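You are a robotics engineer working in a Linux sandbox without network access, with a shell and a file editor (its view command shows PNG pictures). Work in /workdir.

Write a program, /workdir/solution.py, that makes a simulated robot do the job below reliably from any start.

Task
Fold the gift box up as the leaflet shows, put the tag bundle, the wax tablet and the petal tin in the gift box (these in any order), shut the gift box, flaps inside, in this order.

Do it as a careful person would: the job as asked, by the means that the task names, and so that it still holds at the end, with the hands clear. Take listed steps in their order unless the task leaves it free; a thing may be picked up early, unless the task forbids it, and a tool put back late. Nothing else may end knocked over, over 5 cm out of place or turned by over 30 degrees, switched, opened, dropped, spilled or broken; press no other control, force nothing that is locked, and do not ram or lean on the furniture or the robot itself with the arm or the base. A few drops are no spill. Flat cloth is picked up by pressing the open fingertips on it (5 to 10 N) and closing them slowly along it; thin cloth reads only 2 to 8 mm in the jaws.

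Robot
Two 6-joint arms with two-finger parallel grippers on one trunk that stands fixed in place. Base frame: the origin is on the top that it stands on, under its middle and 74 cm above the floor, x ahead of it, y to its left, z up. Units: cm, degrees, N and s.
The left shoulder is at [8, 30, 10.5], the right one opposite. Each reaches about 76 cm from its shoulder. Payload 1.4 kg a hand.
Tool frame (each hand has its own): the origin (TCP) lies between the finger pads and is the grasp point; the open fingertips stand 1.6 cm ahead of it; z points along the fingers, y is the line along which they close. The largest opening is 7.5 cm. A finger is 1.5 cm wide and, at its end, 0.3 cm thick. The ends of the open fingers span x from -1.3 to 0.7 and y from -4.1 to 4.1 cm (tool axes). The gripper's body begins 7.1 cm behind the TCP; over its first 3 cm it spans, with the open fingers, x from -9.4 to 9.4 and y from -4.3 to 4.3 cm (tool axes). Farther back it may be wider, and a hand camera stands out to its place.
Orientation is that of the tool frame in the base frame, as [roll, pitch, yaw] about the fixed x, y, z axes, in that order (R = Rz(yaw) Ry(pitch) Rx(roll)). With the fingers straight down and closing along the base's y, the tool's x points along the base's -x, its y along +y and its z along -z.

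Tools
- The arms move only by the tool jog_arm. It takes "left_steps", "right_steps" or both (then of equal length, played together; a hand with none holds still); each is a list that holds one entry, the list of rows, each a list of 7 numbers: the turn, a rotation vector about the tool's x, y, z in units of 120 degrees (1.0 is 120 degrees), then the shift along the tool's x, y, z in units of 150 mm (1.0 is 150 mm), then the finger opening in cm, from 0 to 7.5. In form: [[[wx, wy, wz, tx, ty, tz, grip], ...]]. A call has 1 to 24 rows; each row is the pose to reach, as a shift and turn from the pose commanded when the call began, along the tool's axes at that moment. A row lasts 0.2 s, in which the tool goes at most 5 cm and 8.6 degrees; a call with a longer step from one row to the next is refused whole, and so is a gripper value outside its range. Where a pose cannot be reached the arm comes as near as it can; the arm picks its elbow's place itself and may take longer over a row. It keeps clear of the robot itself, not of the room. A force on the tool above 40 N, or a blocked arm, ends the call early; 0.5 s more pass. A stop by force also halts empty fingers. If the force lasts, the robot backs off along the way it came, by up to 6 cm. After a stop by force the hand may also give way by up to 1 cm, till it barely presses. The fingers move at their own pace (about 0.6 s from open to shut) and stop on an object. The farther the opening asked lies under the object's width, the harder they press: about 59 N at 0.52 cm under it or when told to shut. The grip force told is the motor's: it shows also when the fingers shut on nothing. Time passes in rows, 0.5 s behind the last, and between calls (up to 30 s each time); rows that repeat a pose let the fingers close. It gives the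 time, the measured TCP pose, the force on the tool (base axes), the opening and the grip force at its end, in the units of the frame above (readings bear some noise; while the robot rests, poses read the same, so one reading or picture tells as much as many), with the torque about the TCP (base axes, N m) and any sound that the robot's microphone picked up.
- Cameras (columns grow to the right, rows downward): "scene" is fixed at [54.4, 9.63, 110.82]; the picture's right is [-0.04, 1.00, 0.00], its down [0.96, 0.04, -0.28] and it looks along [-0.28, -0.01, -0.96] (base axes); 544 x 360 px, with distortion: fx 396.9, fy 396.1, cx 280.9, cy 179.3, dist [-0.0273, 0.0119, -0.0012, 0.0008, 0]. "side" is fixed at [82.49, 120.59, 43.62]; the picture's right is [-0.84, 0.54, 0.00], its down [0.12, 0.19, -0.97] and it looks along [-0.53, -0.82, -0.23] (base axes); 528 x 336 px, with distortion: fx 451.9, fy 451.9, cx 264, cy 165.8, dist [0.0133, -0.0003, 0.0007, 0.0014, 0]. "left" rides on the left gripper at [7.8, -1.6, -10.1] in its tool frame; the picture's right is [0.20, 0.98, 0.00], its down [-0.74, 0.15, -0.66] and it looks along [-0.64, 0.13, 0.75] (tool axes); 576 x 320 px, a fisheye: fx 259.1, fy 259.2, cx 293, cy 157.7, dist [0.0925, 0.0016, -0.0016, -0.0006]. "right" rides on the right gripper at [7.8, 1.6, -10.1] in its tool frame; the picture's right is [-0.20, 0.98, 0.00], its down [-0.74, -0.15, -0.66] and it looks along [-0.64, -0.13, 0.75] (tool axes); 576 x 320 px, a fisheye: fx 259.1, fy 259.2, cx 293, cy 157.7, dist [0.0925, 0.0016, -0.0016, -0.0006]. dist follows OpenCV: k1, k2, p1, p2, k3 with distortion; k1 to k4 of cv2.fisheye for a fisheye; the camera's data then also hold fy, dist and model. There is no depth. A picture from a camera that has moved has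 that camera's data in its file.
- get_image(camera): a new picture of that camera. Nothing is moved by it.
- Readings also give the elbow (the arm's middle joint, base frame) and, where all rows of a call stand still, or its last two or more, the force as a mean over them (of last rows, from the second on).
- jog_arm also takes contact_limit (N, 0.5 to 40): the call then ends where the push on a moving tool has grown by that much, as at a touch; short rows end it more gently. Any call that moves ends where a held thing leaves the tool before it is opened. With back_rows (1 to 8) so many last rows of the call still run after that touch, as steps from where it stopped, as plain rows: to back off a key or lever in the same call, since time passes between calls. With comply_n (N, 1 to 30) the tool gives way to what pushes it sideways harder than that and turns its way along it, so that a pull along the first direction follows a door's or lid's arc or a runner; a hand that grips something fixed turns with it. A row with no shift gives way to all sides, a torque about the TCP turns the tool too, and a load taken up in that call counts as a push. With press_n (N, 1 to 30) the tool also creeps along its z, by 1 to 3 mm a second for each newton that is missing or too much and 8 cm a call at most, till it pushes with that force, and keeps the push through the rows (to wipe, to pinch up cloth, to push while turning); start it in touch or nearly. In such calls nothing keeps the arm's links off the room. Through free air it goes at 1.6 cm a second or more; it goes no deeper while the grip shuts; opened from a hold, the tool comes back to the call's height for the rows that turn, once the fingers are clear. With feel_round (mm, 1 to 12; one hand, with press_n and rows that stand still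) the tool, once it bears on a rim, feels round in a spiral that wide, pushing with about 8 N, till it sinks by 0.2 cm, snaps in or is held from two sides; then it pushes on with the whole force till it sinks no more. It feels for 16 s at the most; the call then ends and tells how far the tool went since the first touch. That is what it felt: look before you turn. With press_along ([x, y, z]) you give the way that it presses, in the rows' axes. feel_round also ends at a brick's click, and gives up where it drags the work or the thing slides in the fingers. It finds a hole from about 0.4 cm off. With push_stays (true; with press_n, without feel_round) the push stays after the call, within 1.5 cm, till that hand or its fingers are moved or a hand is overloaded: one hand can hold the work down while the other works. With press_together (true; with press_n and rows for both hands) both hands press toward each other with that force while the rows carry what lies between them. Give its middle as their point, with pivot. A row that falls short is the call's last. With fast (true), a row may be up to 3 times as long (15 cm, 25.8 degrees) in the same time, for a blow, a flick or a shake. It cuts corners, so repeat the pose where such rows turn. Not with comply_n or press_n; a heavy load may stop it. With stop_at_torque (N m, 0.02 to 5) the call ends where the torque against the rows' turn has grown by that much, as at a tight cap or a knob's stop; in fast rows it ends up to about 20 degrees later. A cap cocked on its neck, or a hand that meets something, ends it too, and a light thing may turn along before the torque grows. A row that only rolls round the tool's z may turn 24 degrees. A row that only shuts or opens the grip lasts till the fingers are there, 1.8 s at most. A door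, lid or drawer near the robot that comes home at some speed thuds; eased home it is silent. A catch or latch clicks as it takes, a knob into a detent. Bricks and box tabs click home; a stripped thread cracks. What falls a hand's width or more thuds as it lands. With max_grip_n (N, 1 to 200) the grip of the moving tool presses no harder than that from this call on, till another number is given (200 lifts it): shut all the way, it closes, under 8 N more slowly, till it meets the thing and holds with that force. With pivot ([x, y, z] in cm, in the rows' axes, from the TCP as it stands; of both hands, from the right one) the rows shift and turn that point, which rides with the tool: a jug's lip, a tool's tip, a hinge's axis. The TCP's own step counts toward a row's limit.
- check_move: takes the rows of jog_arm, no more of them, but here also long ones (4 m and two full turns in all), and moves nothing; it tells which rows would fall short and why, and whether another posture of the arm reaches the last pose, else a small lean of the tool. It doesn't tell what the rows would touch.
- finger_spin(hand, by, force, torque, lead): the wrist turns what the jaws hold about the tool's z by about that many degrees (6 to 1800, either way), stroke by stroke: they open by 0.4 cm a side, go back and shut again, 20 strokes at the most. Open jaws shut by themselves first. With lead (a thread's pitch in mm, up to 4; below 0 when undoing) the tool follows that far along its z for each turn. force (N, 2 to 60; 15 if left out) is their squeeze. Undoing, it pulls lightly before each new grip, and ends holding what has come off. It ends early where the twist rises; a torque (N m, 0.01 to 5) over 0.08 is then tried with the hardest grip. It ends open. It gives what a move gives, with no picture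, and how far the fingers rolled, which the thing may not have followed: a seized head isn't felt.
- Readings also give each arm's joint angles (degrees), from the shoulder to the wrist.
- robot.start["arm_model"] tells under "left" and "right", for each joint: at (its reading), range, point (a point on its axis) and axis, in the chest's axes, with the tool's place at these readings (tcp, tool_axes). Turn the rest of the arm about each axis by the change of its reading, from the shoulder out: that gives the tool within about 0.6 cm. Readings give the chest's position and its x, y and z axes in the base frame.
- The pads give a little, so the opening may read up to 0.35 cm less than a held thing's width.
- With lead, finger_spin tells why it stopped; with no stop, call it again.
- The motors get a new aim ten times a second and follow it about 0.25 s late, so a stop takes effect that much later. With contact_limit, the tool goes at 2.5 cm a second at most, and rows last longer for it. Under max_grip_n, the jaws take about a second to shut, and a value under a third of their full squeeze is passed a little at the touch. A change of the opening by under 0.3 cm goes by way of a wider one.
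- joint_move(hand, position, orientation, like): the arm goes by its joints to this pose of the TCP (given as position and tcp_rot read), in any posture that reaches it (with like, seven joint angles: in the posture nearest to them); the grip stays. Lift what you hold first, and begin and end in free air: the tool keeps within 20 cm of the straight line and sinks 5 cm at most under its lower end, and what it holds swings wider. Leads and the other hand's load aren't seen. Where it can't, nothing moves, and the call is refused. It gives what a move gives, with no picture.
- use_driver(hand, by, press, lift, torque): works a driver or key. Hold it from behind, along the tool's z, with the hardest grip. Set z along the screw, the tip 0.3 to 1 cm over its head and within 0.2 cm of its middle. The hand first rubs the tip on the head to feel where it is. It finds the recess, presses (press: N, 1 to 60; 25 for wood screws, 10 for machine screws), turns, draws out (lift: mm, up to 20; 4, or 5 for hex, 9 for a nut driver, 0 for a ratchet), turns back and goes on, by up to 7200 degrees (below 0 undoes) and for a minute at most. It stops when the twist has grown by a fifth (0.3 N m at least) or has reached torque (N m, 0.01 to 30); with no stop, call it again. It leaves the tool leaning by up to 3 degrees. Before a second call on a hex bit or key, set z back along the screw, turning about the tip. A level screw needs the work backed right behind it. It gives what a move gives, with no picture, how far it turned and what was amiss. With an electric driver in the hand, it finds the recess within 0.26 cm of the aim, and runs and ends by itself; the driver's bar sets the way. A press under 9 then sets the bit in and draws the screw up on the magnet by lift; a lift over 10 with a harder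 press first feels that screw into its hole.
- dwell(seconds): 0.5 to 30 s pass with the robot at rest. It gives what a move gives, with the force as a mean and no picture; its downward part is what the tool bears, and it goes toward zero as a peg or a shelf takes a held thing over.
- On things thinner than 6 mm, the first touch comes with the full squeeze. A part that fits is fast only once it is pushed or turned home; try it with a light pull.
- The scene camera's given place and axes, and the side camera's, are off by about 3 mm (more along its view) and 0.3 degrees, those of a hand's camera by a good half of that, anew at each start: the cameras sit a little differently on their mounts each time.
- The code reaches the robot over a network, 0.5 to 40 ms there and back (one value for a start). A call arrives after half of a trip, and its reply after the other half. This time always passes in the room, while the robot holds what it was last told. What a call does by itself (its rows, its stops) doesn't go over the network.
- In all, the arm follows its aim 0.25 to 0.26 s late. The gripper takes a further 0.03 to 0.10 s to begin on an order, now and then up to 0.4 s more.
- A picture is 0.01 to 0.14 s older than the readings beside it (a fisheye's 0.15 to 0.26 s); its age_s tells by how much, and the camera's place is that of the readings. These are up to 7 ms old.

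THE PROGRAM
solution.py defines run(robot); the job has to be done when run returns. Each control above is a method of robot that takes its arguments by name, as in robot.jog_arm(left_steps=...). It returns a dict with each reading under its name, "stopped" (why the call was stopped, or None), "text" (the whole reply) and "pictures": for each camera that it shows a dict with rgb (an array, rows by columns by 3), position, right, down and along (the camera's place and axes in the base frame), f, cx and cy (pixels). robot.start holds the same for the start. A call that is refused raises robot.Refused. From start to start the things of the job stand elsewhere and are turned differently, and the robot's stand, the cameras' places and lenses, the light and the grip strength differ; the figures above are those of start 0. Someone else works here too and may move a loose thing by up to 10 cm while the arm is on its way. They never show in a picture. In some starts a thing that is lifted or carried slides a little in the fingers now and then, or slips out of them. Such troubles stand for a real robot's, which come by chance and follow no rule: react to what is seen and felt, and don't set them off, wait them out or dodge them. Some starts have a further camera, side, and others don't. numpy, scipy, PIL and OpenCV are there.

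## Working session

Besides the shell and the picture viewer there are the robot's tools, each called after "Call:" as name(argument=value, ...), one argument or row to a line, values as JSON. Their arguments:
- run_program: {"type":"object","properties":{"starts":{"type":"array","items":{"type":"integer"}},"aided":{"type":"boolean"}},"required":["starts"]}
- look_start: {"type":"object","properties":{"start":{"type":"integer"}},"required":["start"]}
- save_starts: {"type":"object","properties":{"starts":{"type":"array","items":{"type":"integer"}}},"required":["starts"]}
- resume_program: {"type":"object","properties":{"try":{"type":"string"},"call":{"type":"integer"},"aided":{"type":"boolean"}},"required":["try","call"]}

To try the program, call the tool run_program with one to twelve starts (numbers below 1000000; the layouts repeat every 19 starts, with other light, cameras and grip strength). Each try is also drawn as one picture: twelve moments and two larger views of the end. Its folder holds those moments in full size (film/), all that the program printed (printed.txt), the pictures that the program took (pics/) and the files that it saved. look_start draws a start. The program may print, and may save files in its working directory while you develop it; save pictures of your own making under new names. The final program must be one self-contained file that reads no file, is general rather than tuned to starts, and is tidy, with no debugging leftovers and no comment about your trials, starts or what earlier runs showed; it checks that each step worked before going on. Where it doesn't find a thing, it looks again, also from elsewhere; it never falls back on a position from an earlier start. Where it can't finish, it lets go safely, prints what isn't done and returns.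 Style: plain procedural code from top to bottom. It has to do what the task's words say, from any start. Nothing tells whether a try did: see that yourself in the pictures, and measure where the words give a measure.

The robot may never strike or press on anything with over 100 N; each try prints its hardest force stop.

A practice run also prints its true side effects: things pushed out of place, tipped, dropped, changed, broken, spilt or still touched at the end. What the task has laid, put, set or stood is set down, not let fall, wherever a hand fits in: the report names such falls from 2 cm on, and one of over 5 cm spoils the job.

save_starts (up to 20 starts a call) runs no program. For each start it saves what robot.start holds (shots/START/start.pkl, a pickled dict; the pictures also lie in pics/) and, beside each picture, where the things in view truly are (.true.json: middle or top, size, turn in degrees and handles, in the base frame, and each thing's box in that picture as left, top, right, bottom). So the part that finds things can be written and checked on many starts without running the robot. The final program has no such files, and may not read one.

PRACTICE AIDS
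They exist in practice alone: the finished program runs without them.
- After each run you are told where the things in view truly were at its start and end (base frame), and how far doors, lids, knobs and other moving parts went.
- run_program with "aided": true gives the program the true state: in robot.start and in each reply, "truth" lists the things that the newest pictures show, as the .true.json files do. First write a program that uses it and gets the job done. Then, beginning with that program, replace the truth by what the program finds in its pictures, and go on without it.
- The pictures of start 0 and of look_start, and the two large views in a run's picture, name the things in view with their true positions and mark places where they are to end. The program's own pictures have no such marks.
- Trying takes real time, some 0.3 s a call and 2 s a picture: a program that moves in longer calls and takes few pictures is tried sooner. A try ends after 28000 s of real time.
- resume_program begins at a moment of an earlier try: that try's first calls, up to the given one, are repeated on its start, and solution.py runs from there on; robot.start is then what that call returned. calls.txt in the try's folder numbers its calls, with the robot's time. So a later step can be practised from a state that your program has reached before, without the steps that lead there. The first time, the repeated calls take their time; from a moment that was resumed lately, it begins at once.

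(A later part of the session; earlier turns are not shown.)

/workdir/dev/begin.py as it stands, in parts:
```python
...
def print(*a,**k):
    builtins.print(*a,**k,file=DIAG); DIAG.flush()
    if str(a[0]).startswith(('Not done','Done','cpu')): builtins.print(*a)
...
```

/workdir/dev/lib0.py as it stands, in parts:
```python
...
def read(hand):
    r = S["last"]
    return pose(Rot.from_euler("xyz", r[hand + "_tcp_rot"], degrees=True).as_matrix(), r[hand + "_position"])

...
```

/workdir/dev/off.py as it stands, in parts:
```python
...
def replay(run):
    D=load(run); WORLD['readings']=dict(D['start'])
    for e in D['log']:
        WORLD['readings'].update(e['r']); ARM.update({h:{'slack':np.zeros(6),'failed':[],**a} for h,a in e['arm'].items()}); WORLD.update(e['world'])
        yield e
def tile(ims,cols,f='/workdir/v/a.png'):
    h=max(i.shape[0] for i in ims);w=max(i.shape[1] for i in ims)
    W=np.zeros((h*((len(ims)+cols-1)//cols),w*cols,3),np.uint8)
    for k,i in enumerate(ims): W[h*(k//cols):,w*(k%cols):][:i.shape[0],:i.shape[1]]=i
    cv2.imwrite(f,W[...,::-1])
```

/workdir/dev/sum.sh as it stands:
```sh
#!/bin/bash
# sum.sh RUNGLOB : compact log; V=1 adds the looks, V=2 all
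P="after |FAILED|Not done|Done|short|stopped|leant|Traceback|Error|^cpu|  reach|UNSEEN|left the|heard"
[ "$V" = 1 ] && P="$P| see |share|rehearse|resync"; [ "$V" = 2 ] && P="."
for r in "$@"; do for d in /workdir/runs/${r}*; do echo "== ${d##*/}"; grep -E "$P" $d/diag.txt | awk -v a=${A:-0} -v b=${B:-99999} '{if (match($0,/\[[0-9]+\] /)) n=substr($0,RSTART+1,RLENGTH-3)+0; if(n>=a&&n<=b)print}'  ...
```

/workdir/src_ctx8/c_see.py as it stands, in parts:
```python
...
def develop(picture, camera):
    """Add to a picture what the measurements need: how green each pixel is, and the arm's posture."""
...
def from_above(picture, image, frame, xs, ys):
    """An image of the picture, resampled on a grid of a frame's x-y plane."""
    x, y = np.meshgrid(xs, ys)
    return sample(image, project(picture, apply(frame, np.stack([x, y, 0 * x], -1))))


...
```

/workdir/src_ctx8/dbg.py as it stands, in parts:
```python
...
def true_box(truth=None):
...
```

```bash
cd /workdir; V=2 W=190 dev/sum.sh 050_start20 | head -70; cat dev/w.py; cat src/dbg.py
```

```text
== 050_start20
cal 15 [0.98 .98 .99 .99 1. .9 .91 .99 .99 .98 1. .93 .98 .97 .97] [ .25 .07 .1 -2.02 .88 .9 -.02 .15 -.35] [ .13 .1 -.04 1.41 -1.19 -1.17 .07 -.1 -.32]
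[38] see tag,wax,pet .97 ERR box(-.05 -.19 -.3) tag(-.1 -.1 -1) wax(.3 -.2 -2) pet(.3 .3 -32)
PLAN raise a side inf
 rehearse [29.36 0. ] 0 [0.5 .2] [0.1 .1 .2 .4 .2 .5 .1 .8 .8]
 rehearse [29.36 1.5 ] 0 [0.5 .2] [0.1 .1 .2 .5 .2 .5 0. .8 .7]
PLAN move petal tin aside 1.35 | l az-56 dip90 cam124 | r az-22 dip72 cam153 joints 1.2 | gap 26.4
[41] see pet .98 sll(-.0 .0 -.1) ERR box(-.06 -.18 -.1) wax(-1.2 -.0 -178) pet(.1 .1 11)
[42] 2: box(.1 .2 .1) | l tip(4.7 21.5 .2) d(.1 .2 -.2) F(1 1 3) w7.19
[43] 3: box(.1 .2 .1) | l tip(4.5 21.4 .3) d(-.1 .1 -.1) F(0 1 -0) w4.54
[44] 12: box(.1 .2 .1) | l tip(21.8 26.7 3.0) d(-.1 .3 -.0) F(1 -5 0) w4.54
[45] 14: box(.1 .2 .1) | l tip(21.7 26.5 .1) d(-.2 .1 -.3) F(-1 -1 3) w4.54
[46] 15: box(.1 .2 .1) | l tip(21.9 26.6 .4) d(-.0 .1 -.0) F(-1 -1 -4) w5.12
[47] 16: box(.1 .2 .1) | l tip(21.9 26.5 7.4) d(.0 .0 .0) F(-1 -0 -3) w5.12
[50] see pet .98 sll(-.1 .0 -.0) ERR box(-.02 -.20 -.4) wax(-1.2 -.0 -176) pet(-.2 .3 8)
[50] move petal tin aside: box(.0 .2 .4)
PLAN move .46 | l az-106 dip65 cam74 | r az54 dip80 cam154 | gap 5.7
[55] see .98 sll(.0 .2 -.2) slr(.1 -.0 .1) ERR box(-.08 -.21 -.2)
[56] 3: box(.1 .2 .2) | l tip(-.9 7.6 .4) d(.2 .3 .1) F(-2 0 18) | r tip(-1.3 -7.8 .2) d(-.2 -.1 -.1) F(-1 1 15)
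[58] 7: box(14.2 3.2 -21.2) | l tip(1.2 8.5 .1) d(-.9 .0 -.2) F(-8 -0 11) | r tip(-1.0 -7.5 .1) d(-.7 -1.0 -.2) F(-8 -7 11)
[59] 8: box(14.9 3.4 -22.1) | l tip(1.2 8.5 .2) d(-.2 .5 -.1) F(-3 -4 10) | r tip(-1.0 -7.4 .2) d(-.2 -.5 -.1) F(-4 -7 10)
[60] 11: box(15.5 3.6 -22.7) | l tip(1.4 7.6 5.3) d(.6 -.0 -.0) F(1 -0 -4) | r tip(-1.2 -7.3 5.0) d(.0 .1 -.3) F(-1 -1 -3)
[65] see box .97 moved(.1 .5 5.9) sll(-.2 .5 -.8) slr(.1 -.2 -.3) ERR box(-.08 -.23 .2)
[65] move: box(.1 .2 -.2)
PLAN raise a side inf
 rehearse [29.36 0. ] 0 [0.1] [0.1 .1 .2 .4 .2 .5 .1 .8 .8]
PLAN move .28 | l az-52 dip65 cam176 | r az79 dip65 cam-101 | gap 7.5
[70] see .98 sll(-.0 .1 .1) slr(.1 -.2 .1) ERR box(-.13 -.18 -.4)
[71] 3: box(.1 .2 .4) | l tip(-1.2 7.5 .3) d(-.2 .2 -.0) F(0 0 18) | r tip(-1.5 -7.7 .4) d(-.3 -.0 .1) F(0 1 16)
[72] 7: box(.1 .2 .4) | l tip(-1.1 7.4 .3) d(-.7 .6 .0) F(-9 7 16) | r tip(-1.8 -7.9 .4) d(.3 .2 .1) F(8 3 11)
[73] 8: box(.1 .1 .1) | l tip(-1.2 7.3 .3) d(-.7 .4 .0) F(-7 8 16) | r tip(-1.8 -7.8 .4) d(.2 .2 .1) F(6 3 11)
[74] 11: | l tip(-.3 6.9 5.2) d(.2 -.0 -.1) F(-1 -0 -3) | r tip(-1.7 -7.9 5.1) d(.3 .1 -.2) F(1 -1 -3)
[79] see box .98 moved(.0 .4 5.2) sll(-.3 .1 -.5) slr(-.0 -.4 -.4) ERR box(-.13 -.17 -.0)
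[79] move: box(.1 .2 .0)
PLAN raise a side inf
 rehearse [29.36 0. ] 0 [0.1] [0.1 .1 .2 .4 .2 .5 .1 .8 .8]
PLAN move .28 | l az-51 dip65 cam177 | r az80 dip65 cam-100 | gap 7.5
[84] see .98 sll(.0 .0 .1) slr(.1 -.1 .1) ERR box(-.09 -.16 -.5)
[85] 3: box(.1 .2 .5) | l tip(-1.2 7.8 .3) d(-.2 .4 .0) F(-2 1 16) | r tip(-1.4 -7.7 .4) d(-.2 -.1 .1) F(1 -2 18)
[86] 7: box(.1 .1 .3) | l tip(-1.1 7.7 .4) d(-.6 .7 .1) F(-9 7 15) | r tip(-1.7 -7.8 .4) d(.2 .2 .1) F(7 2 11)
[87] 8: box(.1 .1 .3) | l tip(-1.1 7.6 .4) d(-.7 .6 .1) F(-7 9 20) | r tip(-1.7 -7.8 .4) d(.2 .1 .1) F(1 -2 11)
[88] 11: | l tip(-.1 6.9 5.4) d(.3 -.2 .0) F(0 1 -2) | r tip(-1.6 -7.8 5.1) d(.2 .1 -.2) F(2 -1 -3)
[93] see box .98 moved(.0 .3 4.6) sll(-.3 .1 -.5) slr(.1 -.5 -.4) ERR box(-.07 -.16 -.1)
[93] move: box(.1 .2 .1)
PLAN raise a side inf
Not done: could not raise a side.
cpu 151 calls 93 time 266
# w.py RUN CALL 'step expr' : why a step has no plan in the state at that call
exec(open('/workdir/dev/off.py').read())
def goto(run,n):
    for e in replay(run):
        if e['n']>=n: break
def whystep(step):
    for o in step['ways']():
        o={h:list(v) for h,v in o.items()}
        for h in o: why(step['label'][:10],h,o[h])
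        print('  ->',choose(o)[0])
if __name__=='__main__' and len(sys.argv)>3:
    goto(sys.argv[1],int(sys.argv[2])); print(WORLD['box'][:2,3],yaw_of(WORLD['box']),WORLD['bounds'],WORLD['open'],{k:v[:2,3] for k,v in WORLD['things'].items()},WORLD['table'][:2,3])
    whystep(eval(sys.argv[3]))

import pickle, time, os
np.set_printoptions(precision=2, suppress=True, linewidth=170)
LOG=[]; TRUTH={}; OBS=[]
def note(reply):
    WORLD["readings"].update(reply)
    WORLD["clicks"] = WORLD.get("clicks",0) + str(reply.get("heard")).count("click")
    if reply.get("truth"): TRUTH.update({x["name"]:x for x in reply["truth"]})
    LOG.append({"n":len(LOG)+1+WORLD.get("n0",0),"r":reply,"arm":{h:dict(ARM[h]) for h in ARM},"world":{k:(dict(v) if isinstance(v,dict) else v) for k,v in WORLD.items() if k not in("robot","readings")}})
    extra=[l for l in reply["text"].split("\n") if not l.startswith(("time","left_","right_","chest","left joints","right joints","stops so far","hardest press","taken","every row"))]
    if extra: print("   [%d]"%LOG[-1]["n"],"; ".join(extra).replace("out of reach, approached as far as the arm can","short")[:200])
    return reply
SHORT = {"right front ear": "FE+", "left front ear": "FE-", "right back ear": "BE+", "left back ear": "BE-", "right side": "S+", "left side": "S-", "front wall": "FW", "wall top": "WT", "inner wall": "IW", "back wall": "BW", "lid": "LID", "lid flap": "FLAP", "right lid wing": "W+", "left lid wing": "W-"}
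PIV={'back wall':(-6.25,0),'front wall':(6.25,0),'left side':(0,-9.15),'right side':(0,9.15)}
def true_box(truth=None):
    t={x['name']:x for x in (truth or WORLD["readings"].get("truth",[]))}; a=[];b=[]
    for n,p in PIV.items():
        if 'gift box '+n in t: a.append(complex(*p)); b.append(complex(*t['gift box '+n]['pivot'][:2]))
    if len(a)<2:
        if 'gift box' in t: return on_table(*t['gift box']['centre'][:2],t['gift box']['yaw']-90)
        return WORLD["box"]
    a=np.array(a);b=np.array(b); r=np.sum((b-b.mean())*np.conj(a-a.mean())); r/=abs(r); c=b.mean()-r*a.mean()
    return on_table(c.real,c.imag,np.degrees(np.angle(r)))
TOLD={}
def tell(label,*hands,full=False):
    t={x["name"]:x for x in WORLD["readings"].get("truth",[])}
    B=true_box(); D=inverse(WORLD["box"])@B
    out="[%d] %s:"%(len(LOG)+WORLD.get("n0",0),label)
    if max(abs(D[0,3]),abs(D[1,3]),abs(yaw_of(D))/6)>0.12: out+=" box(%.1f %.1f %.1f)"%(D[0,3],D[1,3],yaw_of(D))
    if "gift box" in t and t["gift box"]["tilt"]: out+=" tilt%g"%t["gift box"]["tilt"]
    for n,s in SHORT.items():
        if "gift box "+n in t:
            a=t["gift box "+n]["now"]
            if abs(a-(0 if full else TOLD.get(s,0)))>0.9: out+=" %s=%.0f"%(s,a); TOLD[s]=a
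    for h in hands:
        f=lambda v:"(%s)"%" ".join("%.1f"%x for x in v)
        p=apply(inverse(B)@where(h),TIP)
        out+=" | %s tip%s d%s F%s"%(h[0],f(p),f(p-apply(inverse(B)@aimed(h),TIP)),"(%.0f %.0f %.0f)"%tuple(B[:3,:3].T@WORLD["readings"][h+"_wrist_force"]))
        if 0.05<WORLD["readings"][h+"_width"]<7.3: out+=" w%.2f"%WORLD["readings"][h+"_width"]
    print(out)
def save_state(name):
    pickle.dump({"arm":ARM,"world":{k:v for k,v in WORLD.items() if k not in("robot","readings")},"n":len(LOG)+WORLD.get("n0",0)},open("state_%s.pkl"%name,"wb"))
    print("STATE",name,"at call",len(LOG)+WORLD.get("n0",0))
def load_state(robot,blob):
    import base64
    d=pickle.loads(base64.b64decode(blob))
    ARM.update({h:{"failed":[],"slack":np.zeros(6),**a} for h,a in d["arm"].items()}); WORLD.update(d["world"]); WORLD.update(robot=robot,readings=dict(robot.start),n0=d["n"])
def dump(robot):
    pickle.dump({"log":LOG,"obs":OBS,"start":robot.start},open("log.pkl","wb"))
def chk(label,hand,Ts,grip,other=None,ogrip=0):
    q=joints_for(hand,np.reshape(Ts,(-1,4,4))); o=OTHER[hand]
    oq=ARM[o]['aim'] if other is None else joints_for(o,other)
    b=arm_balls(hand,q,grip)
    print("%s: room %.0f self %.1f other %.1f/%.1f table %.1f"%(label,room(hand,q).min(),self_gap(hand,q,grip),gap(b,arm_balls(o,oq,ogrip)),gap(arm_balls(hand,q,grip,False),arm_balls(o,oq,ogrip,False)),(b[:,4:HAND,2]-b[:,4:HAND,3]).min()),q[room(hand,q).argmin()].round(0))
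TRUE_NAME={"right front ear":("front ear",1),"left front ear":("front ear",-1),"right back ear":("back ear",1),"left back ear":("back ear",-1),"right side":("side",1),"left side":("side",-1),"front wall":"front","wall top":"top","inner wall":"inner","back wall":"back","lid":"lid","lid flap":"flap","right lid wing":("wing",1),"left lid wing":("wing",-1)}
def true_folds():
    return {TRUE_NAME[x["name"][9:]]:x["now"] for x in WORLD["readings"].get("truth",[]) if x["name"][9:] in TRUE_NAME}
def show(label,cost,paths):
    out="PLAN %s %.2f"%(label,cost); bw=[]
    for h,path in (paths or {}).items():
        qs=joints_for(h,np.array([p["pose"] for p in path])); bw.append(both_ways(h,path))
        T=inverse(WORLD["box"])@path[min(1,len(path)-1)]["pose"]; z=T[:3,2]
        out+=" | %s az%.0f dip%.0f cam%.0f"%(h[0],np.degrees(np.arctan2(z[1],z[0])),np.degrees(np.arcsin(np.clip(-z[2],-1,1))),yaw_of(T))+"".join(" %s %.1f"%m for m in margins(h,path,qs) if m[1]<1.5)
    if len(bw)==2: out+=" | gap %.1f"%arms_gap(*bw)
    print(out); return paths
def why(l,h,opts,n=2):
    R=[]
    for c,p in opts:
        qs=joints_for(h,np.array([x['pose'] for x in p])); m=dict(margins(h,p,qs)); R.append((sum(strain(v) for v in m.values())-min(m['joints'],0),c,m,qs))
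    for t,c,m,qs in sorted(R,key=lambda r:r[0])[:n]:
        print('WHY',l,h[0],'%.1f c=%.2f'%(t,c),' '.join('%s %.1f'%kv for kv in m.items() if kv[1]<1),qs[0].astype(int),qs[room(h,qs).argmin()].astype(int))
NAME={v:SHORT[k] for k,v in TRUE_NAME.items()}
def true_things():
    return {n:shifted(t['foot_top_z'][0]*UP)@on_table(*t['centre'][:2],t['yaw']+90) for n,t in TRUTH.items() if n in THINGS}
def checked(pictures,loose,expected,before,seen):
    OBS.append({'pics':[p['n'] for p in pictures],'loose':loose,'before':before,'world':{k:expected[k] for k in ('box','folds','things')}})
    out="[%d] see %s%s %.2f"%(pictures[-1]['n'],"" if seen else "UNSEEN ",",".join(NAME.get(k,k[:3]) for k in loose),outline_share(pictures))
    out+="".join(" %s=%.0f"%(NAME[k],WORLD['folds'][k]) for k in loose if k in FOLDS)
    D=inverse(expected['box'])@WORLD['box']
    if np.hypot(*D[:2,3])>0.5 or abs(yaw_of(D))>2: out+=" moved(%.1f %.1f %.1f)"%(D[0,3],D[1,3],yaw_of(D))
    for p in pictures:
        if p['camera'] in HANDS and len(pictures)<4:
            out+=" sl%s(%.1f %.1f %.1f)"%(p['camera'][0],*(WORLD['box'][:3,:3].T@(np.radians(p['slack'])@levers(p['camera'],p['joints']))))
    if TRUTH:
        D=inverse(true_box())@WORLD['box']; out+=" ERR box(%.2f %.2f %.1f)"%(D[0,3],D[1,3],yaw_of(D))
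        out+="".join(" %s %.0f/%.0f"%(NAME[k],WORLD['folds'][k],v) for k,v in true_folds().items() if abs(v-WORLD['folds'][k])>5)
        for n,T in true_things().items():
            if n in WORLD['things']:
                D=inverse(T)@WORLD['things'][n]
                if n in loose or np.hypot(*D[:2,3])>0.7: out+=" %s(%.1f %.1f %.0f)"%(n[:3],D[0,3],D[1,3],yaw_of(D))
    print(out)
```

```bash
cd /workdir; ls runs/050_start21 runs/050_start21/film; ls runs/050_start21/pics | tail -30 | tr '\n' ' '; W=170 dev/sum.sh 050_start21 050_start25 050_start32 050_start34 | cut -c1-150
```

```text
runs/050_start21:
calls.txt
diag.txt
film
film.png
log.pkl
pics
printed.txt
solution.py

runs/050_start21/film:
00_0s.png
01_69s.png
02_134s.png
03_208s.png
04_321s.png
05_486s.png
06_617s.png
07_728s.png
08_812s.png
09_920s.png
10_986s.png
11_1049s.png
313_scene.json 313_scene.png 322_left.json 322_left.png 324_scene.json 324_scene.png 326_left.json 326_left.png 327_scene.json 327_scene.png 336_left.json 336_left.png 338_scene.json 338_scene.png 340_left.json 340_left.png 341_scene.json 341_scene.png 349_left.json 349_left.png 352_scene.json 352_scene.png 354_right.json 354_right.png 355_scene.json 355_scene.png 363_right.json 363_right.png 366_scene.json 366_scene.png == 050_start21
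 [8] left hand short: row 13 (row 13: arm would meet robot's body; short by .2 cm and 4.0 degrees)
 [9] left hand short: row 1 (row 1: arm would meet robot's body; short by .4 cm and 7.0 degrees)
 [16] left hand short: row 13 (row 13: arm would meet robot's body; short by .5 cm and 8.0 degrees)
 [17] left hand short: row 1 (row 1: arm would meet robot's body; short by .6 cm and 6.0 degrees)
[53] move tag bundle aside: box(-.2 .1 .1)
[68] move: box(-.2 .1 .3) BE-=1
[82] move: box(-.2 .1 .4) BE-=1
[102] raise a side: box(-.3 .1 -.3) FE+=-7 BE+=-7 BE-=1 
[122] raise a side: box(-.2 -.0 -.0) FE+=-7 BE+=-7 BE-=-1 
[142] turn an ear in: box(-.2 .1 .1) BE+=-7 
[163] turn an ear in: box(-.3 .0 .0) 
[183] turn an ear in: box(-.4 .0 .4) tilt1 BW=-2
[206] turn an ear in: box(-.2 -.1 .2) 
[229] raise front wall: box(-.3 -.0 .0) FW=52 WT=1 IW=1
[253] crease front wall's top: box(-.4 -.1 .4) FW=53 WT=45 IW=1
 [265] stopped in row 2 (left hand): held thing left tool; commanded pose is now measured one
 [273] heard: click, click
[283] lock inner wall: box(-.3 -.0 .2)
[296] raise back wall: box(-.2 .1 -.1) tilt9 BW=19
[309] raise back wall: box(-.3 .2 .0) tilt6 BW=16
[322] raise back wall: box(-.3 .1 -.0) tilt8 BW=18
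[335] raise back wall: box(-.3 .1 -.0) tilt7 BW=16
Not done: could not raise back wall.
cpu 246 calls 335 time 1049
== 050_start25
[52] move petal tin aside:
[66] move:
[86] raise a side: box(-.1 .1 -.2) FE+=-8 BE+=-8 
[100] move: box(-.0 .1 .4) FE+=-8 BE+=-8 
[120] raise a side: box(-.0 .1 .5) FE+=-8 BE+=-7 S-=42
[140] raise a side: FE+=-7 BE+=-7 
[160] turn an ear in: box(-.0 .1 -.1) BE+=-7 
[183] turn an ear in: box(-.0 .1 .1) 
[203] turn an ear in: 
[226] turn an ear in: 
[247] raise front wall: FW=52 WT=1 IW=1
 [264] stopped in row 2 (left hand): force on tool passed its limit at 40 N (the readings are from stop); commanded pose is now measured one
 FAILED
[275] crease front wall's top: FW=53 WT=44 IW=1
 [287] stopped in row 2 (right hand): held thing left tool; commanded pose is now measured one
 [288] stopped in row 1 (right hand): held thing left tool; commanded pose is now measured one
 [290] stopped in row 2 (right hand): held thing left tool; commanded pose is now measured one
 [292] stopped in row 1 (right hand): held thing left tool; commanded pose is now measured one
 [303] heard: click, click
[311] lock inner wall: box(-.1 .1 .2)
[324] raise back wall: tilt9 BW=19
[338] raise back wall: tilt7
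[352] raise back wall: tilt9 W+=1
[365] raise back wall: tilt8 W+=1
Not done: could not raise back wall.
cpu 241 calls 365 time 1146
== 050_start32
[53] move petal tin aside: box(-.3 -.0 .1)
[69] move: box(-.2 .0 .1) BE+=1
[89] raise a side: box(-.3 .0 .1) 
[103] move: box(-.3 .1 .3) 
[123] raise a side: box(-.3 .1 .5) FE-=-8 BE-=-8 
[143] turn an ear in: box(-.4 .1 .1) FE-=-8 BE-=-8 
[166] turn an ear in: box(-.3 .2 .5) FE-=-8 BE-=-8 
[186] turn an ear in: box(-.4 .2 1.0) tilt1 BE-=-8 
[209] turn an ear in: box(-.3 .0 .0) 
[230] raise front wall: box(-.2 .0 .3) FW=51 WT=1 IW=1
[254] crease front wall's top: box(-.3 .0 .5) FW=53 WT=44 IW=1
 [266] stopped in row 2 (right hand): held thing left tool; commanded pose is now measured one
 [269] stopped in row 1 (right hand): held thing left tool; commanded pose is now measured one
 [270] stopped in row 1 (right hand): held thing left tool; commanded pose is now measured one
 FAILED
[286] lock inner wall: box(-.3 .0 .0)
 [319] heard: click, click
[328] lock inner wall: box(-.2 .1 .1)
[341] raise back wall: box(.2 -.0 -.0) tilt10
[354] raise back wall: tilt6
[367] raise back wall: tilt9
[380] raise back wall: tilt8 W+=1
Not done: could not raise back wall.
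cpu 245 calls 380 time 1134
== 050_start34
[52] move: box(-.1 .2 -.2)
[72] raise a side: box(-.2 .1 -.2) FE+=-9 BE+=-9 
[92] raise a side: box(-.2 .1 .0) FE+=-9 BE+=-9 
[112] turn an ear in: box(-.1 .2 -.5) BE+=-9 
[133] turn an ear in: box(-.1 .2 -.0) 
[153] turn an ear in: box(-.1 .1 .1) 
[176] turn an ear in: box(-.1 .1 -.4) 
[197] raise front wall: box(-.1 .1 -.1) FW=52 WT=1 IW=2
[221] crease front wall's top: box(-.1 .1 -.1) FW=53 WT=46 IW=2
 [233] stopped in row 2 (left hand): held thing left tool; commanded pose is now measured one
 [234] stopped in row 3 (left hand): held thing left tool; commanded pose is now measured one
 [235] stopped in row 1 (left hand): held thing left tool; commanded pose is now measured one
 [237] stopped in row 2 (left hand): held thing left tool; commanded pose is now measured one
 [239] stopped in row 1 (left hand): held thing left tool; commanded pose is now measured one
 [259] heard: click, click
[267] lock inner wall: box(-.2 .2 -.1)
[280] raise back wall: box(.4 .3 -.1) tilt11 BW=21
[293] raise back wall: box(.0 .3 .2) tilt6 BW=15
[306] raise back wall: box(.3 .3 -.0) tilt9 BW=19
 [313] stopped in row 4 (left hand): force on tool passed its limit at 40 N (the readings are from stop); commanded pose is now measured one
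 FAILED
[321] see UNSEEN BW,LID .18 BW=48 LID=0 sll(-.0 -.0 -.1) ERR box(1.95 .77 1.8) BW 48/39
[341] see UNSEEN BW,LID .21 BW=48 LID=0 ERR box(1.95 .77 1.8) BW 48/39
[362] raise back wall: box(2.6 .7 .5) tilt39 BW=39 W+=1
Not done: could not raise back wall.
cpu 308 calls 362 time 1098
```

```bash
cd /workdir; cat dev/off.py; cat dev/ovl.py; cat dev/begin.py dev/all.py
```

```text
# offline helpers: exec the sources, load runs
import glob,pickle,json,os,sys
for f in ['a_geom','b_arm','c_see']+[os.path.basename(x)[:-3] for x in sorted(glob.glob('/workdir/src/[d-m]_*.py'))]+['dbg']:
    exec(compile(open('/workdir/src/%s.py'%f).read(),f,'exec'))
def load(run):
    d=sorted(glob.glob('/workdir/runs/%s'%run) or glob.glob('/workdir/runs/%s*'%run))[-1]
    return pickle.load(open(d+'/log.pkl','rb'))
def replay(run):
    D=load(run); WORLD['readings']=dict(D['start'])
    for e in D['log']:
        WORLD['readings'].update(e['r']); ARM.update({h:{'slack':np.zeros(6),'failed':[],**a} for h,a in e['arm'].items()}); WORLD.update(e['world'])
        yield e
def tile(ims,cols,f='/workdir/v/a.png'):
    h=max(i.shape[0] for i in ims);w=max(i.shape[1] for i in ims)
    W=np.zeros((h*((len(ims)+cols-1)//cols),w*cols,3),np.uint8)
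    for k,i in enumerate(ims): W[h*(k//cols):,w*(k%cols):][:i.shape[0],:i.shape[1]]=i
    cv2.imwrite(f,W[...,::-1])
# ovl.py RUN n n n : pictures with the truth model drawn
exec(open('/workdir/dev/off.py').read())
def draw(p,scale=1,reach=0):
    im=p['rgb'].copy(); im[p['clear']<0.5,2]=120
    if p['camera']=='scene':
        x,y=project(p,apply(WORLD['box'],[-4,0,0])).astype(int); o=np.array([max(0,x-144),max(0,y-80)]); im=im[o[1]:o[1]+160,o[0]:o[0]+288]; scale*=2
    else: o=np.zeros(2)
    im=cv2.resize(im,None,fx=scale,fy=scale,interpolation=cv2.INTER_CUBIC)
    index,px,n,l,off=expected_edges(p)
    for q,nn,of in zip(px,n,off):
        c=(q+nn*of[3]+0.5-o)*scale-0.5
        cv2.circle(im,tuple(np.int32(c*8)),9,(0,255,255) if of[1]>of[0] else (255,0,255),-1,cv2.LINE_AA,3)
    return im
if __name__=='__main__' and len(sys.argv)>2:
    ns=[int(a) for a in sys.argv[2:]]; ims=[]; F={}
    for e in replay(sys.argv[1]):
        F.update(true_folds())
        if e['n'] in ns:
            for c,p in e['r']['pictures'].items():
                WORLD['box']=true_box(); WORLD['folds']={**WORLD['folds'],**F}
                p=develop(p,c); ims.append(draw(p,1.4)); t=time.time(); agreement(p); print('%.4f'%(time.time()-t),end=' ')
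    tile(ims,2)
import builtins
DIAG=open('diag.txt','w')
def print(*a,**k):
    builtins.print(*a,**k,file=DIAG); DIAG.flush()
    if str(a[0]).startswith(('Not done','Done','cpu')): builtins.print(*a)
_run=run; _survey=survey
def survey(robot):
    if BLOB: load_state(robot,BLOB); resume()
    else: _survey(robot)
    after_survey()
def resume(): pass
def after_survey(): pass
def run(robot):
    t=time.process_time()
    try: _run(robot)
    except Exception as e:
        import traceback; print(traceback.format_exc()); print('Not done: CRASH',repr(e))
    finally: dump(robot); print("cpu %.0f calls %d time %.0f"%(time.process_time()-t,len(LOG),WORLD["readings"]["time"]))
def sync():
    WORLD['box']=true_box(); WORLD['folds']={**WORLD['folds'],**true_folds()}; WORLD['things']={**WORLD['things'],**true_things()}
def wait(t): note(WORLD['robot'].dwell(seconds=t))
_look=look
def look(camera):
    p=_look(camera); p['n']=LOG[-1]['n']; return p
```

```bash
cd /workdir; export OMP_NUM_THREADS=1; cat > /tmp/m.py <<'E'
exec(open('/workdir/dev/off.py').read())
ims=[]
for run,ns in (('050_start21',(283,296)),('050_start20',(38,93))):
    for e in replay(run):
        if e['n'] in ns:
            p=develop(e['r']['pictures']['scene'],'scene')
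            gx=np.arange(-12,18,0.06); gy=np.arange(-15,15,0.06)
            im=np.uint8(np.clip(from_above(p,p['rgb'].astype(np.float32),np.eye(4),gx,gy)*1.5,0,255)).copy()
            for k in range(-10,16,5):
                a=int((k+12)/0.06); b=int((k+15)/0.06)
                cv2.line(im,(a,0),(a,8),(255,0,0),1); cv2.putText(im,str(k),(a,20),0,0.4,(255,0,0)); cv2.line(im,(0,b),(8,b),(255,0,0),1); cv2.putText(im,str(k),(10,b),0,0.4,(255,0,0))
            ims.append(im); print(p['pose'][:3,3] if 'pose' in p else p.keys(), true_box()[:2,3])
tile(ims,2)
E
python3 /tmp/m.py
```

```text
[ 48.2   31.87 141.61] [29.15  2.07]
[ 48.2   31.87 141.61] [29.15  1.95]
[ 54.15  -3.53 142.07] [17.5  -9.59]
[ 54.03  -3.61 141.82] [29.46  0.5 ]
```

View /workdir/v/a.png

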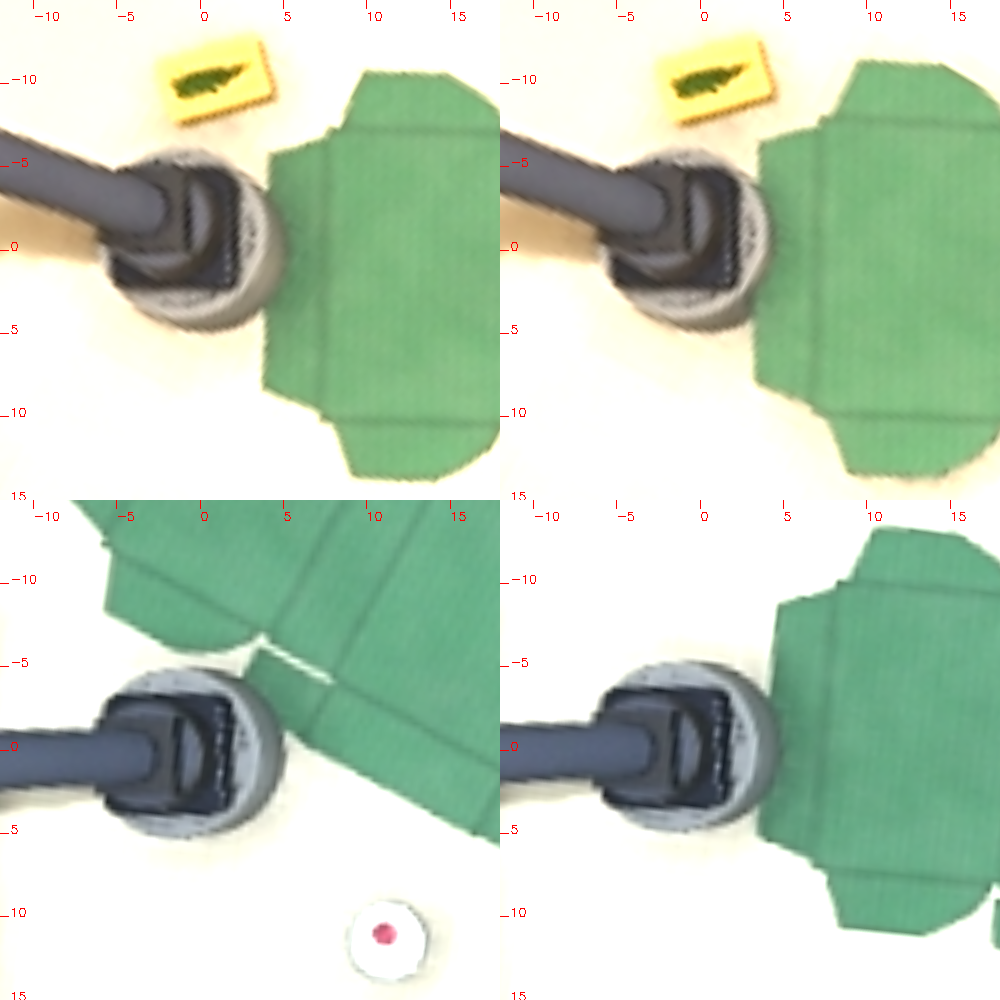

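```bash
cd /workdir; V=2 W=200 A=38 B=110 dev/sum.sh 050_start31 | grep -v "^\[\(8[0-9]\)\] [0-9]"; V=2 W=200 A=162 B=225 dev/sum.sh 050_start22
```

```text
== 050_start31
[38] see tag,wax,pet .98 ERR box(-.04 -.21 -.2) tag(-.0 -.3 0) wax(.1 .0 -0) pet(-.5 .1 2)
PLAN raise a side inf
 rehearse [29.52 11.52] 45 [0.1] [0.6 .5 .1 .2 .6 1.5 .1 .9 .8]
 rehearse [28.46 12.58] 45 [0.1] [0.8 .5 .1 .3 .5 1.5 .1 1.1 .8]
 rehearse [30.58 10.46] 45 [0.1] [0.4 .6 .1 .2 .7 1.2 .1 .8 .8]
PLAN move .37 | l az-92 dip80 cam168 | r az57 dip65 cam-171 | gap 5.6
 resync right [ .14 .38 .27 -2.05 1.52 1.23]
 resync left [-.43 -1.16 -.52 1.6 -1.16 .06]
[45] see .99 sll(.2 .1 -.1) slr(.1 -.1 .0) ERR box(.01 -.19 -.2)
[46] 3: box(-.0 .2 .2) | l tip(-1.1 7.6 .2) d(-.1 .3 -.1) F(-1 0 16) | r tip(-1.5 -7.6 .2) d(-.5 .1 -.1) F(-1 -1 14)
[47] 7: box(8.1 2.8 1.9) | l tip(-.2 8.4 -.0) d(-.3 .8 -.3) F(-7 2 11) | r tip(-1.0 -8.0 -.1) d(-3.8 -.8 -.4) F(-14 -3 11)
[48] 8: box(8.2 2.9 1.8) | l tip(-.3 8.3 .1) d(-.3 .8 -.2) F(-3 0 8) | r tip(-.9 -8.1 -.1) d(-3.7 -.8 -.4) F(-11 -3 14)
[49] 11: box(8.8 3.2 3.3) | l tip(-.4 7.1 5.3) d(.0 -.1 -.0) F(1 -1 -2) | r tip(2.0 -7.3 5.1) d(.1 .3 -.1) F(-1 -0 -3)
[54] see box .98 moved(-1.0 .2 -8.6) sll(.1 .0 -.3) slr(-.1 -.1 -.4) ERR box(-.03 -.19 -.2)
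[54] move: box(.0 .2 .2)
PLAN raise a side .76 | l az-90 dip45 cam180 joints 1.3 itself .9 | r az20 dip62 cam-160 | gap 9.7
[59] see .97 sll(.1 -.2 .3) slr(.1 -.2 -.2) ERR box(-.12 -.20 -.4)
 [61] left hand short: row 5 (row 5: arm would meet robot's body; short by 1.6 cm and .0 degrees)
[61] 4: box(.1 .2 .4) | l tip(5.3 14.7 1.4) d(.9 2.6 1.2) F(0 -0 3)
 FAILED
 [62] left hand short: row 1 (row 1: arm would meet robot's body; short by 1.7 cm and 3.0 degrees)
 [64] left hand short: row 1 (row 1: arm would meet robot's body; short by 1.5 cm and 2.0 degrees)
 resync left [ .66 -2.19 6.36 1.01 -1.55 -.04]
[74] see S+ .97 S+=1 moved(.1 -1.6 -4.7) sll(.1 -.1 .3) slr(.0 -.0 -.1) ERR box(-.06 -.17 -.1)
[74] raise a side: box(.1 .2 .1)
PLAN raise a side .53 | l az-90 dip52 cam180 | r az22 dip62 cam-158 | gap 7.6
[79] see .98 sll(.1 -.1 .2) slr(.0 -.2 -.1) ERR box(-.09 -.19 -.4)
[94] see S+ .97 S+=86 sll(.1 -.2 .4) slr(.1 -.2 -.2) ERR box(-.09 -.20 -.3) FE+ -0/-12 BE+ -0/-12
[94] raise a side: box(.1 .2 .3) FE+=-12 BE+=-12 
PLAN raise a side inf
 rehearse [29.52 11.52] 45 [0.3] [0.5 .1 .3 .6 1.5 .1 .9 .8]
 rehearse [28.46 12.58] 45 [0.3] [0.5 .1 .3 .5 1.5 .1 1.1 .8]
 rehearse [30.58 10.46] 45 [0.3] [0.6 .1 .3 .7 1.2 .1 .9 .8]
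PLAN move .86 | l az12 dip65 cam-168 fingers 1.1 | r az58 dip65 cam-170 | gap 4.5
[99] see .95 sll(-.0 .1 -.1) slr(-.0 -.1 .0) ERR box(-.26 -.16 .2) BE+ -0/-12 FE+ -0/-12
[100] 3: box(.3 .2 -.2) | l tip(-1.4 7.1 .4) d(-.1 -.2 .1) F(-1 -2 16) | r tip(-1.8 -7.8 .1) d(-.5 -.1 -.2) F(3 0 15)
[101] 7: box(.6 1.4 3.7) | l tip(-1.6 7.3 .5) d(.2 -.5 .2) F(4 -6 11) | r tip(-1.5 -7.7 -.0) d(-2.6 -.8 -.3) F(-10 -5 12)
[102] 8: box(.7 1.7 5.2) | l tip(-1.7 7.3 .5) d(.1 -.2 .2) F(3 -6 12) | r tip(-1.5 -7.7 -.0) d(-2.2 -.4 -.3) F(-11 -4 12)
[103] 11: box(.7 1.9 6.0) | l tip(-1.7 7.2 5.3) d(.1 -.2 .0) F(1 1 -2) | r tip(.9 -7.5 5.4) d(.3 .0 .1) F(0 -1 -3)
[108] see box .96 moved(-.5 -.1 -8.2) sll(.1 -.1 -.4) slr(-.1 -.2 -.3) ERR box(-.19 -.17 -.3) FE+ -0/-12 BE+ -0/-12
[108] move: box(.2 .2 .3) FE+=-12 BE+=-12 
PLAN raise a side inf
 rehearse [29.52 11.52] 45 [0.3] [0.5 .1 .3 .6 1.5 .1 .9 .8]
 rehearse [28.46 12.58] 45 [0.3] [0.5 .1 .3 .5 1.5 .1 1.1 .8]
 rehearse [30.58 10.46] 45 [0.3] [0.6 .1 .3 .7 1.2 .1 .9 .8]
PLAN move .81 | l az6 dip65 cam-174 fingers 1.2 | r az53 dip65 cam-175 | gap 4.7
== 050_start22
[162] see BE+ .97 BE+=83 sll(.1 -.1 .2) slr(-.2 -.1 -.4) ERR box(.16 -.29 -.4) FE- 0/-11 BE- 1/-11
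[162] turn an ear in: box(-.2 .3 .4) FE-=-11 BE-=-11 
PLAN turn an ear in 1.27 | l az-168 dip76 cam23 joints 1.0 fingers 1.0 | r az51 dip62 cam-81 | gap 6.4
[168] see .94 sll(.1 -.2 .4) slr(.1 .2 .1) ERR box(.16 -.27 -.5) FE- 0/-11 BE- 1/-11
[170] 2: box(-.2 .3 .5) tilt1 FE-=-12 S-=66 BW=-3 | l tip(9.5 -9.7 3.1) d(.6 -1.2 .9) F(1 -1 4) w3.99
[171] 3: box(-.2 .3 .5) S-=69 BW=-1 LID=0 | l tip(9.3 -8.1 2.3) d(.3 .3 .1) F(-0 0 2)
 FAILED
[183] see FE- .87 FE-=93 sll(.1 -.3 .4) slr(.1 .1 -.2) ERR box(.04 -.28 -.3) FE- 93/-11 S- 87/70 BE- 1/-11
[183] turn an ear in: box(-.0 .3 .3) FE-=-11 BE-=-11 S-=70
PLAN turn an ear in 3.04 | l az-11 dip76 cam157 fingers .5 | r az-18 dip50 cam-145 itself .5 | gap 1.3
 rehearse [29.9 11.56] 46 [] [1.1 .1 .9 .5]
 rehearse [30.02 11.81] 44 [0.6] [1.2 .1 .8 .5]
 rehearse [28.97 12.88] 44 [0.6] [1.5 .1 .9 .5]
 rehearse [31.07 10.74] 44 [0.6] [1. .1 .8 .5]
PLAN move 1.66 | l az-164 dip80 cam96 | r az47 dip65 cam-133 | gap 7.9
[188] see .92 sll(.1 -.0 .0) slr(.1 .0 .1) ERR box(.13 -.22 -.2) BE- 1/-11 S- 86/70
[189] 3: box(-.1 .2 .2) | l tip(-.8 7.5 .2) d(.0 .2 -.1) F(2 1 14) | r tip(-15.1 -7.7 .4) d(-.2 -.0 .1) F(-0 1 17)
[190] 7: box(-.1 -.1 -.0) | l tip(-.6 7.3 .2) d(-.1 1.2 -.1) F(-2 10 10) | r tip(-15.3 -7.9 .3) d(-.2 .6 .0) F(1 6 14)
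[191] 8: box(-.1 -.6 -.5) | l tip(-.7 7.2 .2) d(-.1 .6 -.1) F(-2 10 8) | r tip(-15.1 -7.9 .4) d(-.1 .1 .1) F(1 4 15)
[192] 11: box(-.1 -.8 -.8) | l tip(-.5 6.6 5.2) d(.1 -.1 -.1) F(0 0 -3) | r tip(-14.6 -7.9 5.3) d(.3 .1 -.0) F(-0 -1 -4)
[197] see box .93 sll(.0 -.0 -.4) slr(-.1 -.1 -.4) ERR box(.12 -.29 -.3) FE- 94/-11 S- 85/70 BE- 1/-11
[197] move: box(-.1 .3 .3) FE-=-11 BE-=-11 S-=70
PLAN turn an ear in 2.80 | l az-1 dip76 cam157 joints .9 fingers .5 | r az-18 dip50 cam-145 itself .9 | gap 1.6
[202] see .87 sll(.1 .0 -.1) slr(.1 -.1 -.1) ERR box(.10 -.34 -.7) BE- 1/-11 S- 80/70 FE- 94/-11
 rehearse [30.02 11.81] 44 [0.5] [1.2 .1 .8 .5]
 rehearse [28.97 12.88] 44 [0.6] [1.1 .1 .9 .5]
PLAN move 1.71 | l az-162 dip80 cam98 | r az5 dip65 cam-66 joints 1.5 fingers 1.5 | gap 3.6
[210] see .90 sll(.1 .0 .1) slr(.1 .0 .0) ERR box(.14 -.26 -.2) BE- 1/-11 S- 79/70 FE- 94/-11
[211] 3: box(-.1 .3 .2) | l tip(-.8 7.5 .2) d(.0 .3 -.1) F(2 1 14) | r tip(-4.8 -7.5 -.0) d(-.4 .3 -.3) F(-1 0 16)
[212] 7: box(-.0 1.9 .4) | l tip(-.6 7.8 .2) d(.1 -.6 -.1) F(-1 -8 11) | r tip(-4.7 -7.2 .1) d(-.2 -.7 -.2) F(-4 -7 12)
[213] 8: box(-.0 2.4 .4) | l tip(-.6 7.8 .2) d(.1 -.1 -.1) F(-0 -0 10) | r tip(-4.7 -7.3 .1) d(-.1 -.2 -.1) F(4 -5 10)
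[214] 11: box(-.1 2.9 1.1) | l tip(-.5 7.4 5.3) d(.0 -.0 -.0) F(0 0 -3) | r tip(-4.3 -7.5 5.1) d(.2 -.0 -.1) F(-1 -0 -3)
[220] see box .91 sll(.1 -.0 -.3) slr(-.1 .1 -.6) ERR box(.12 -.29 -.5) FE- 94/-11 BE- 1/-11
[220] move: box(-.1 .3 .5) FE-=-11 BE-=-11 S-=70
PLAN turn an ear in inf
PLAN turn an ear in inf
Not done: could not turn an ear in.
cpu 259 calls 220 time 681
```

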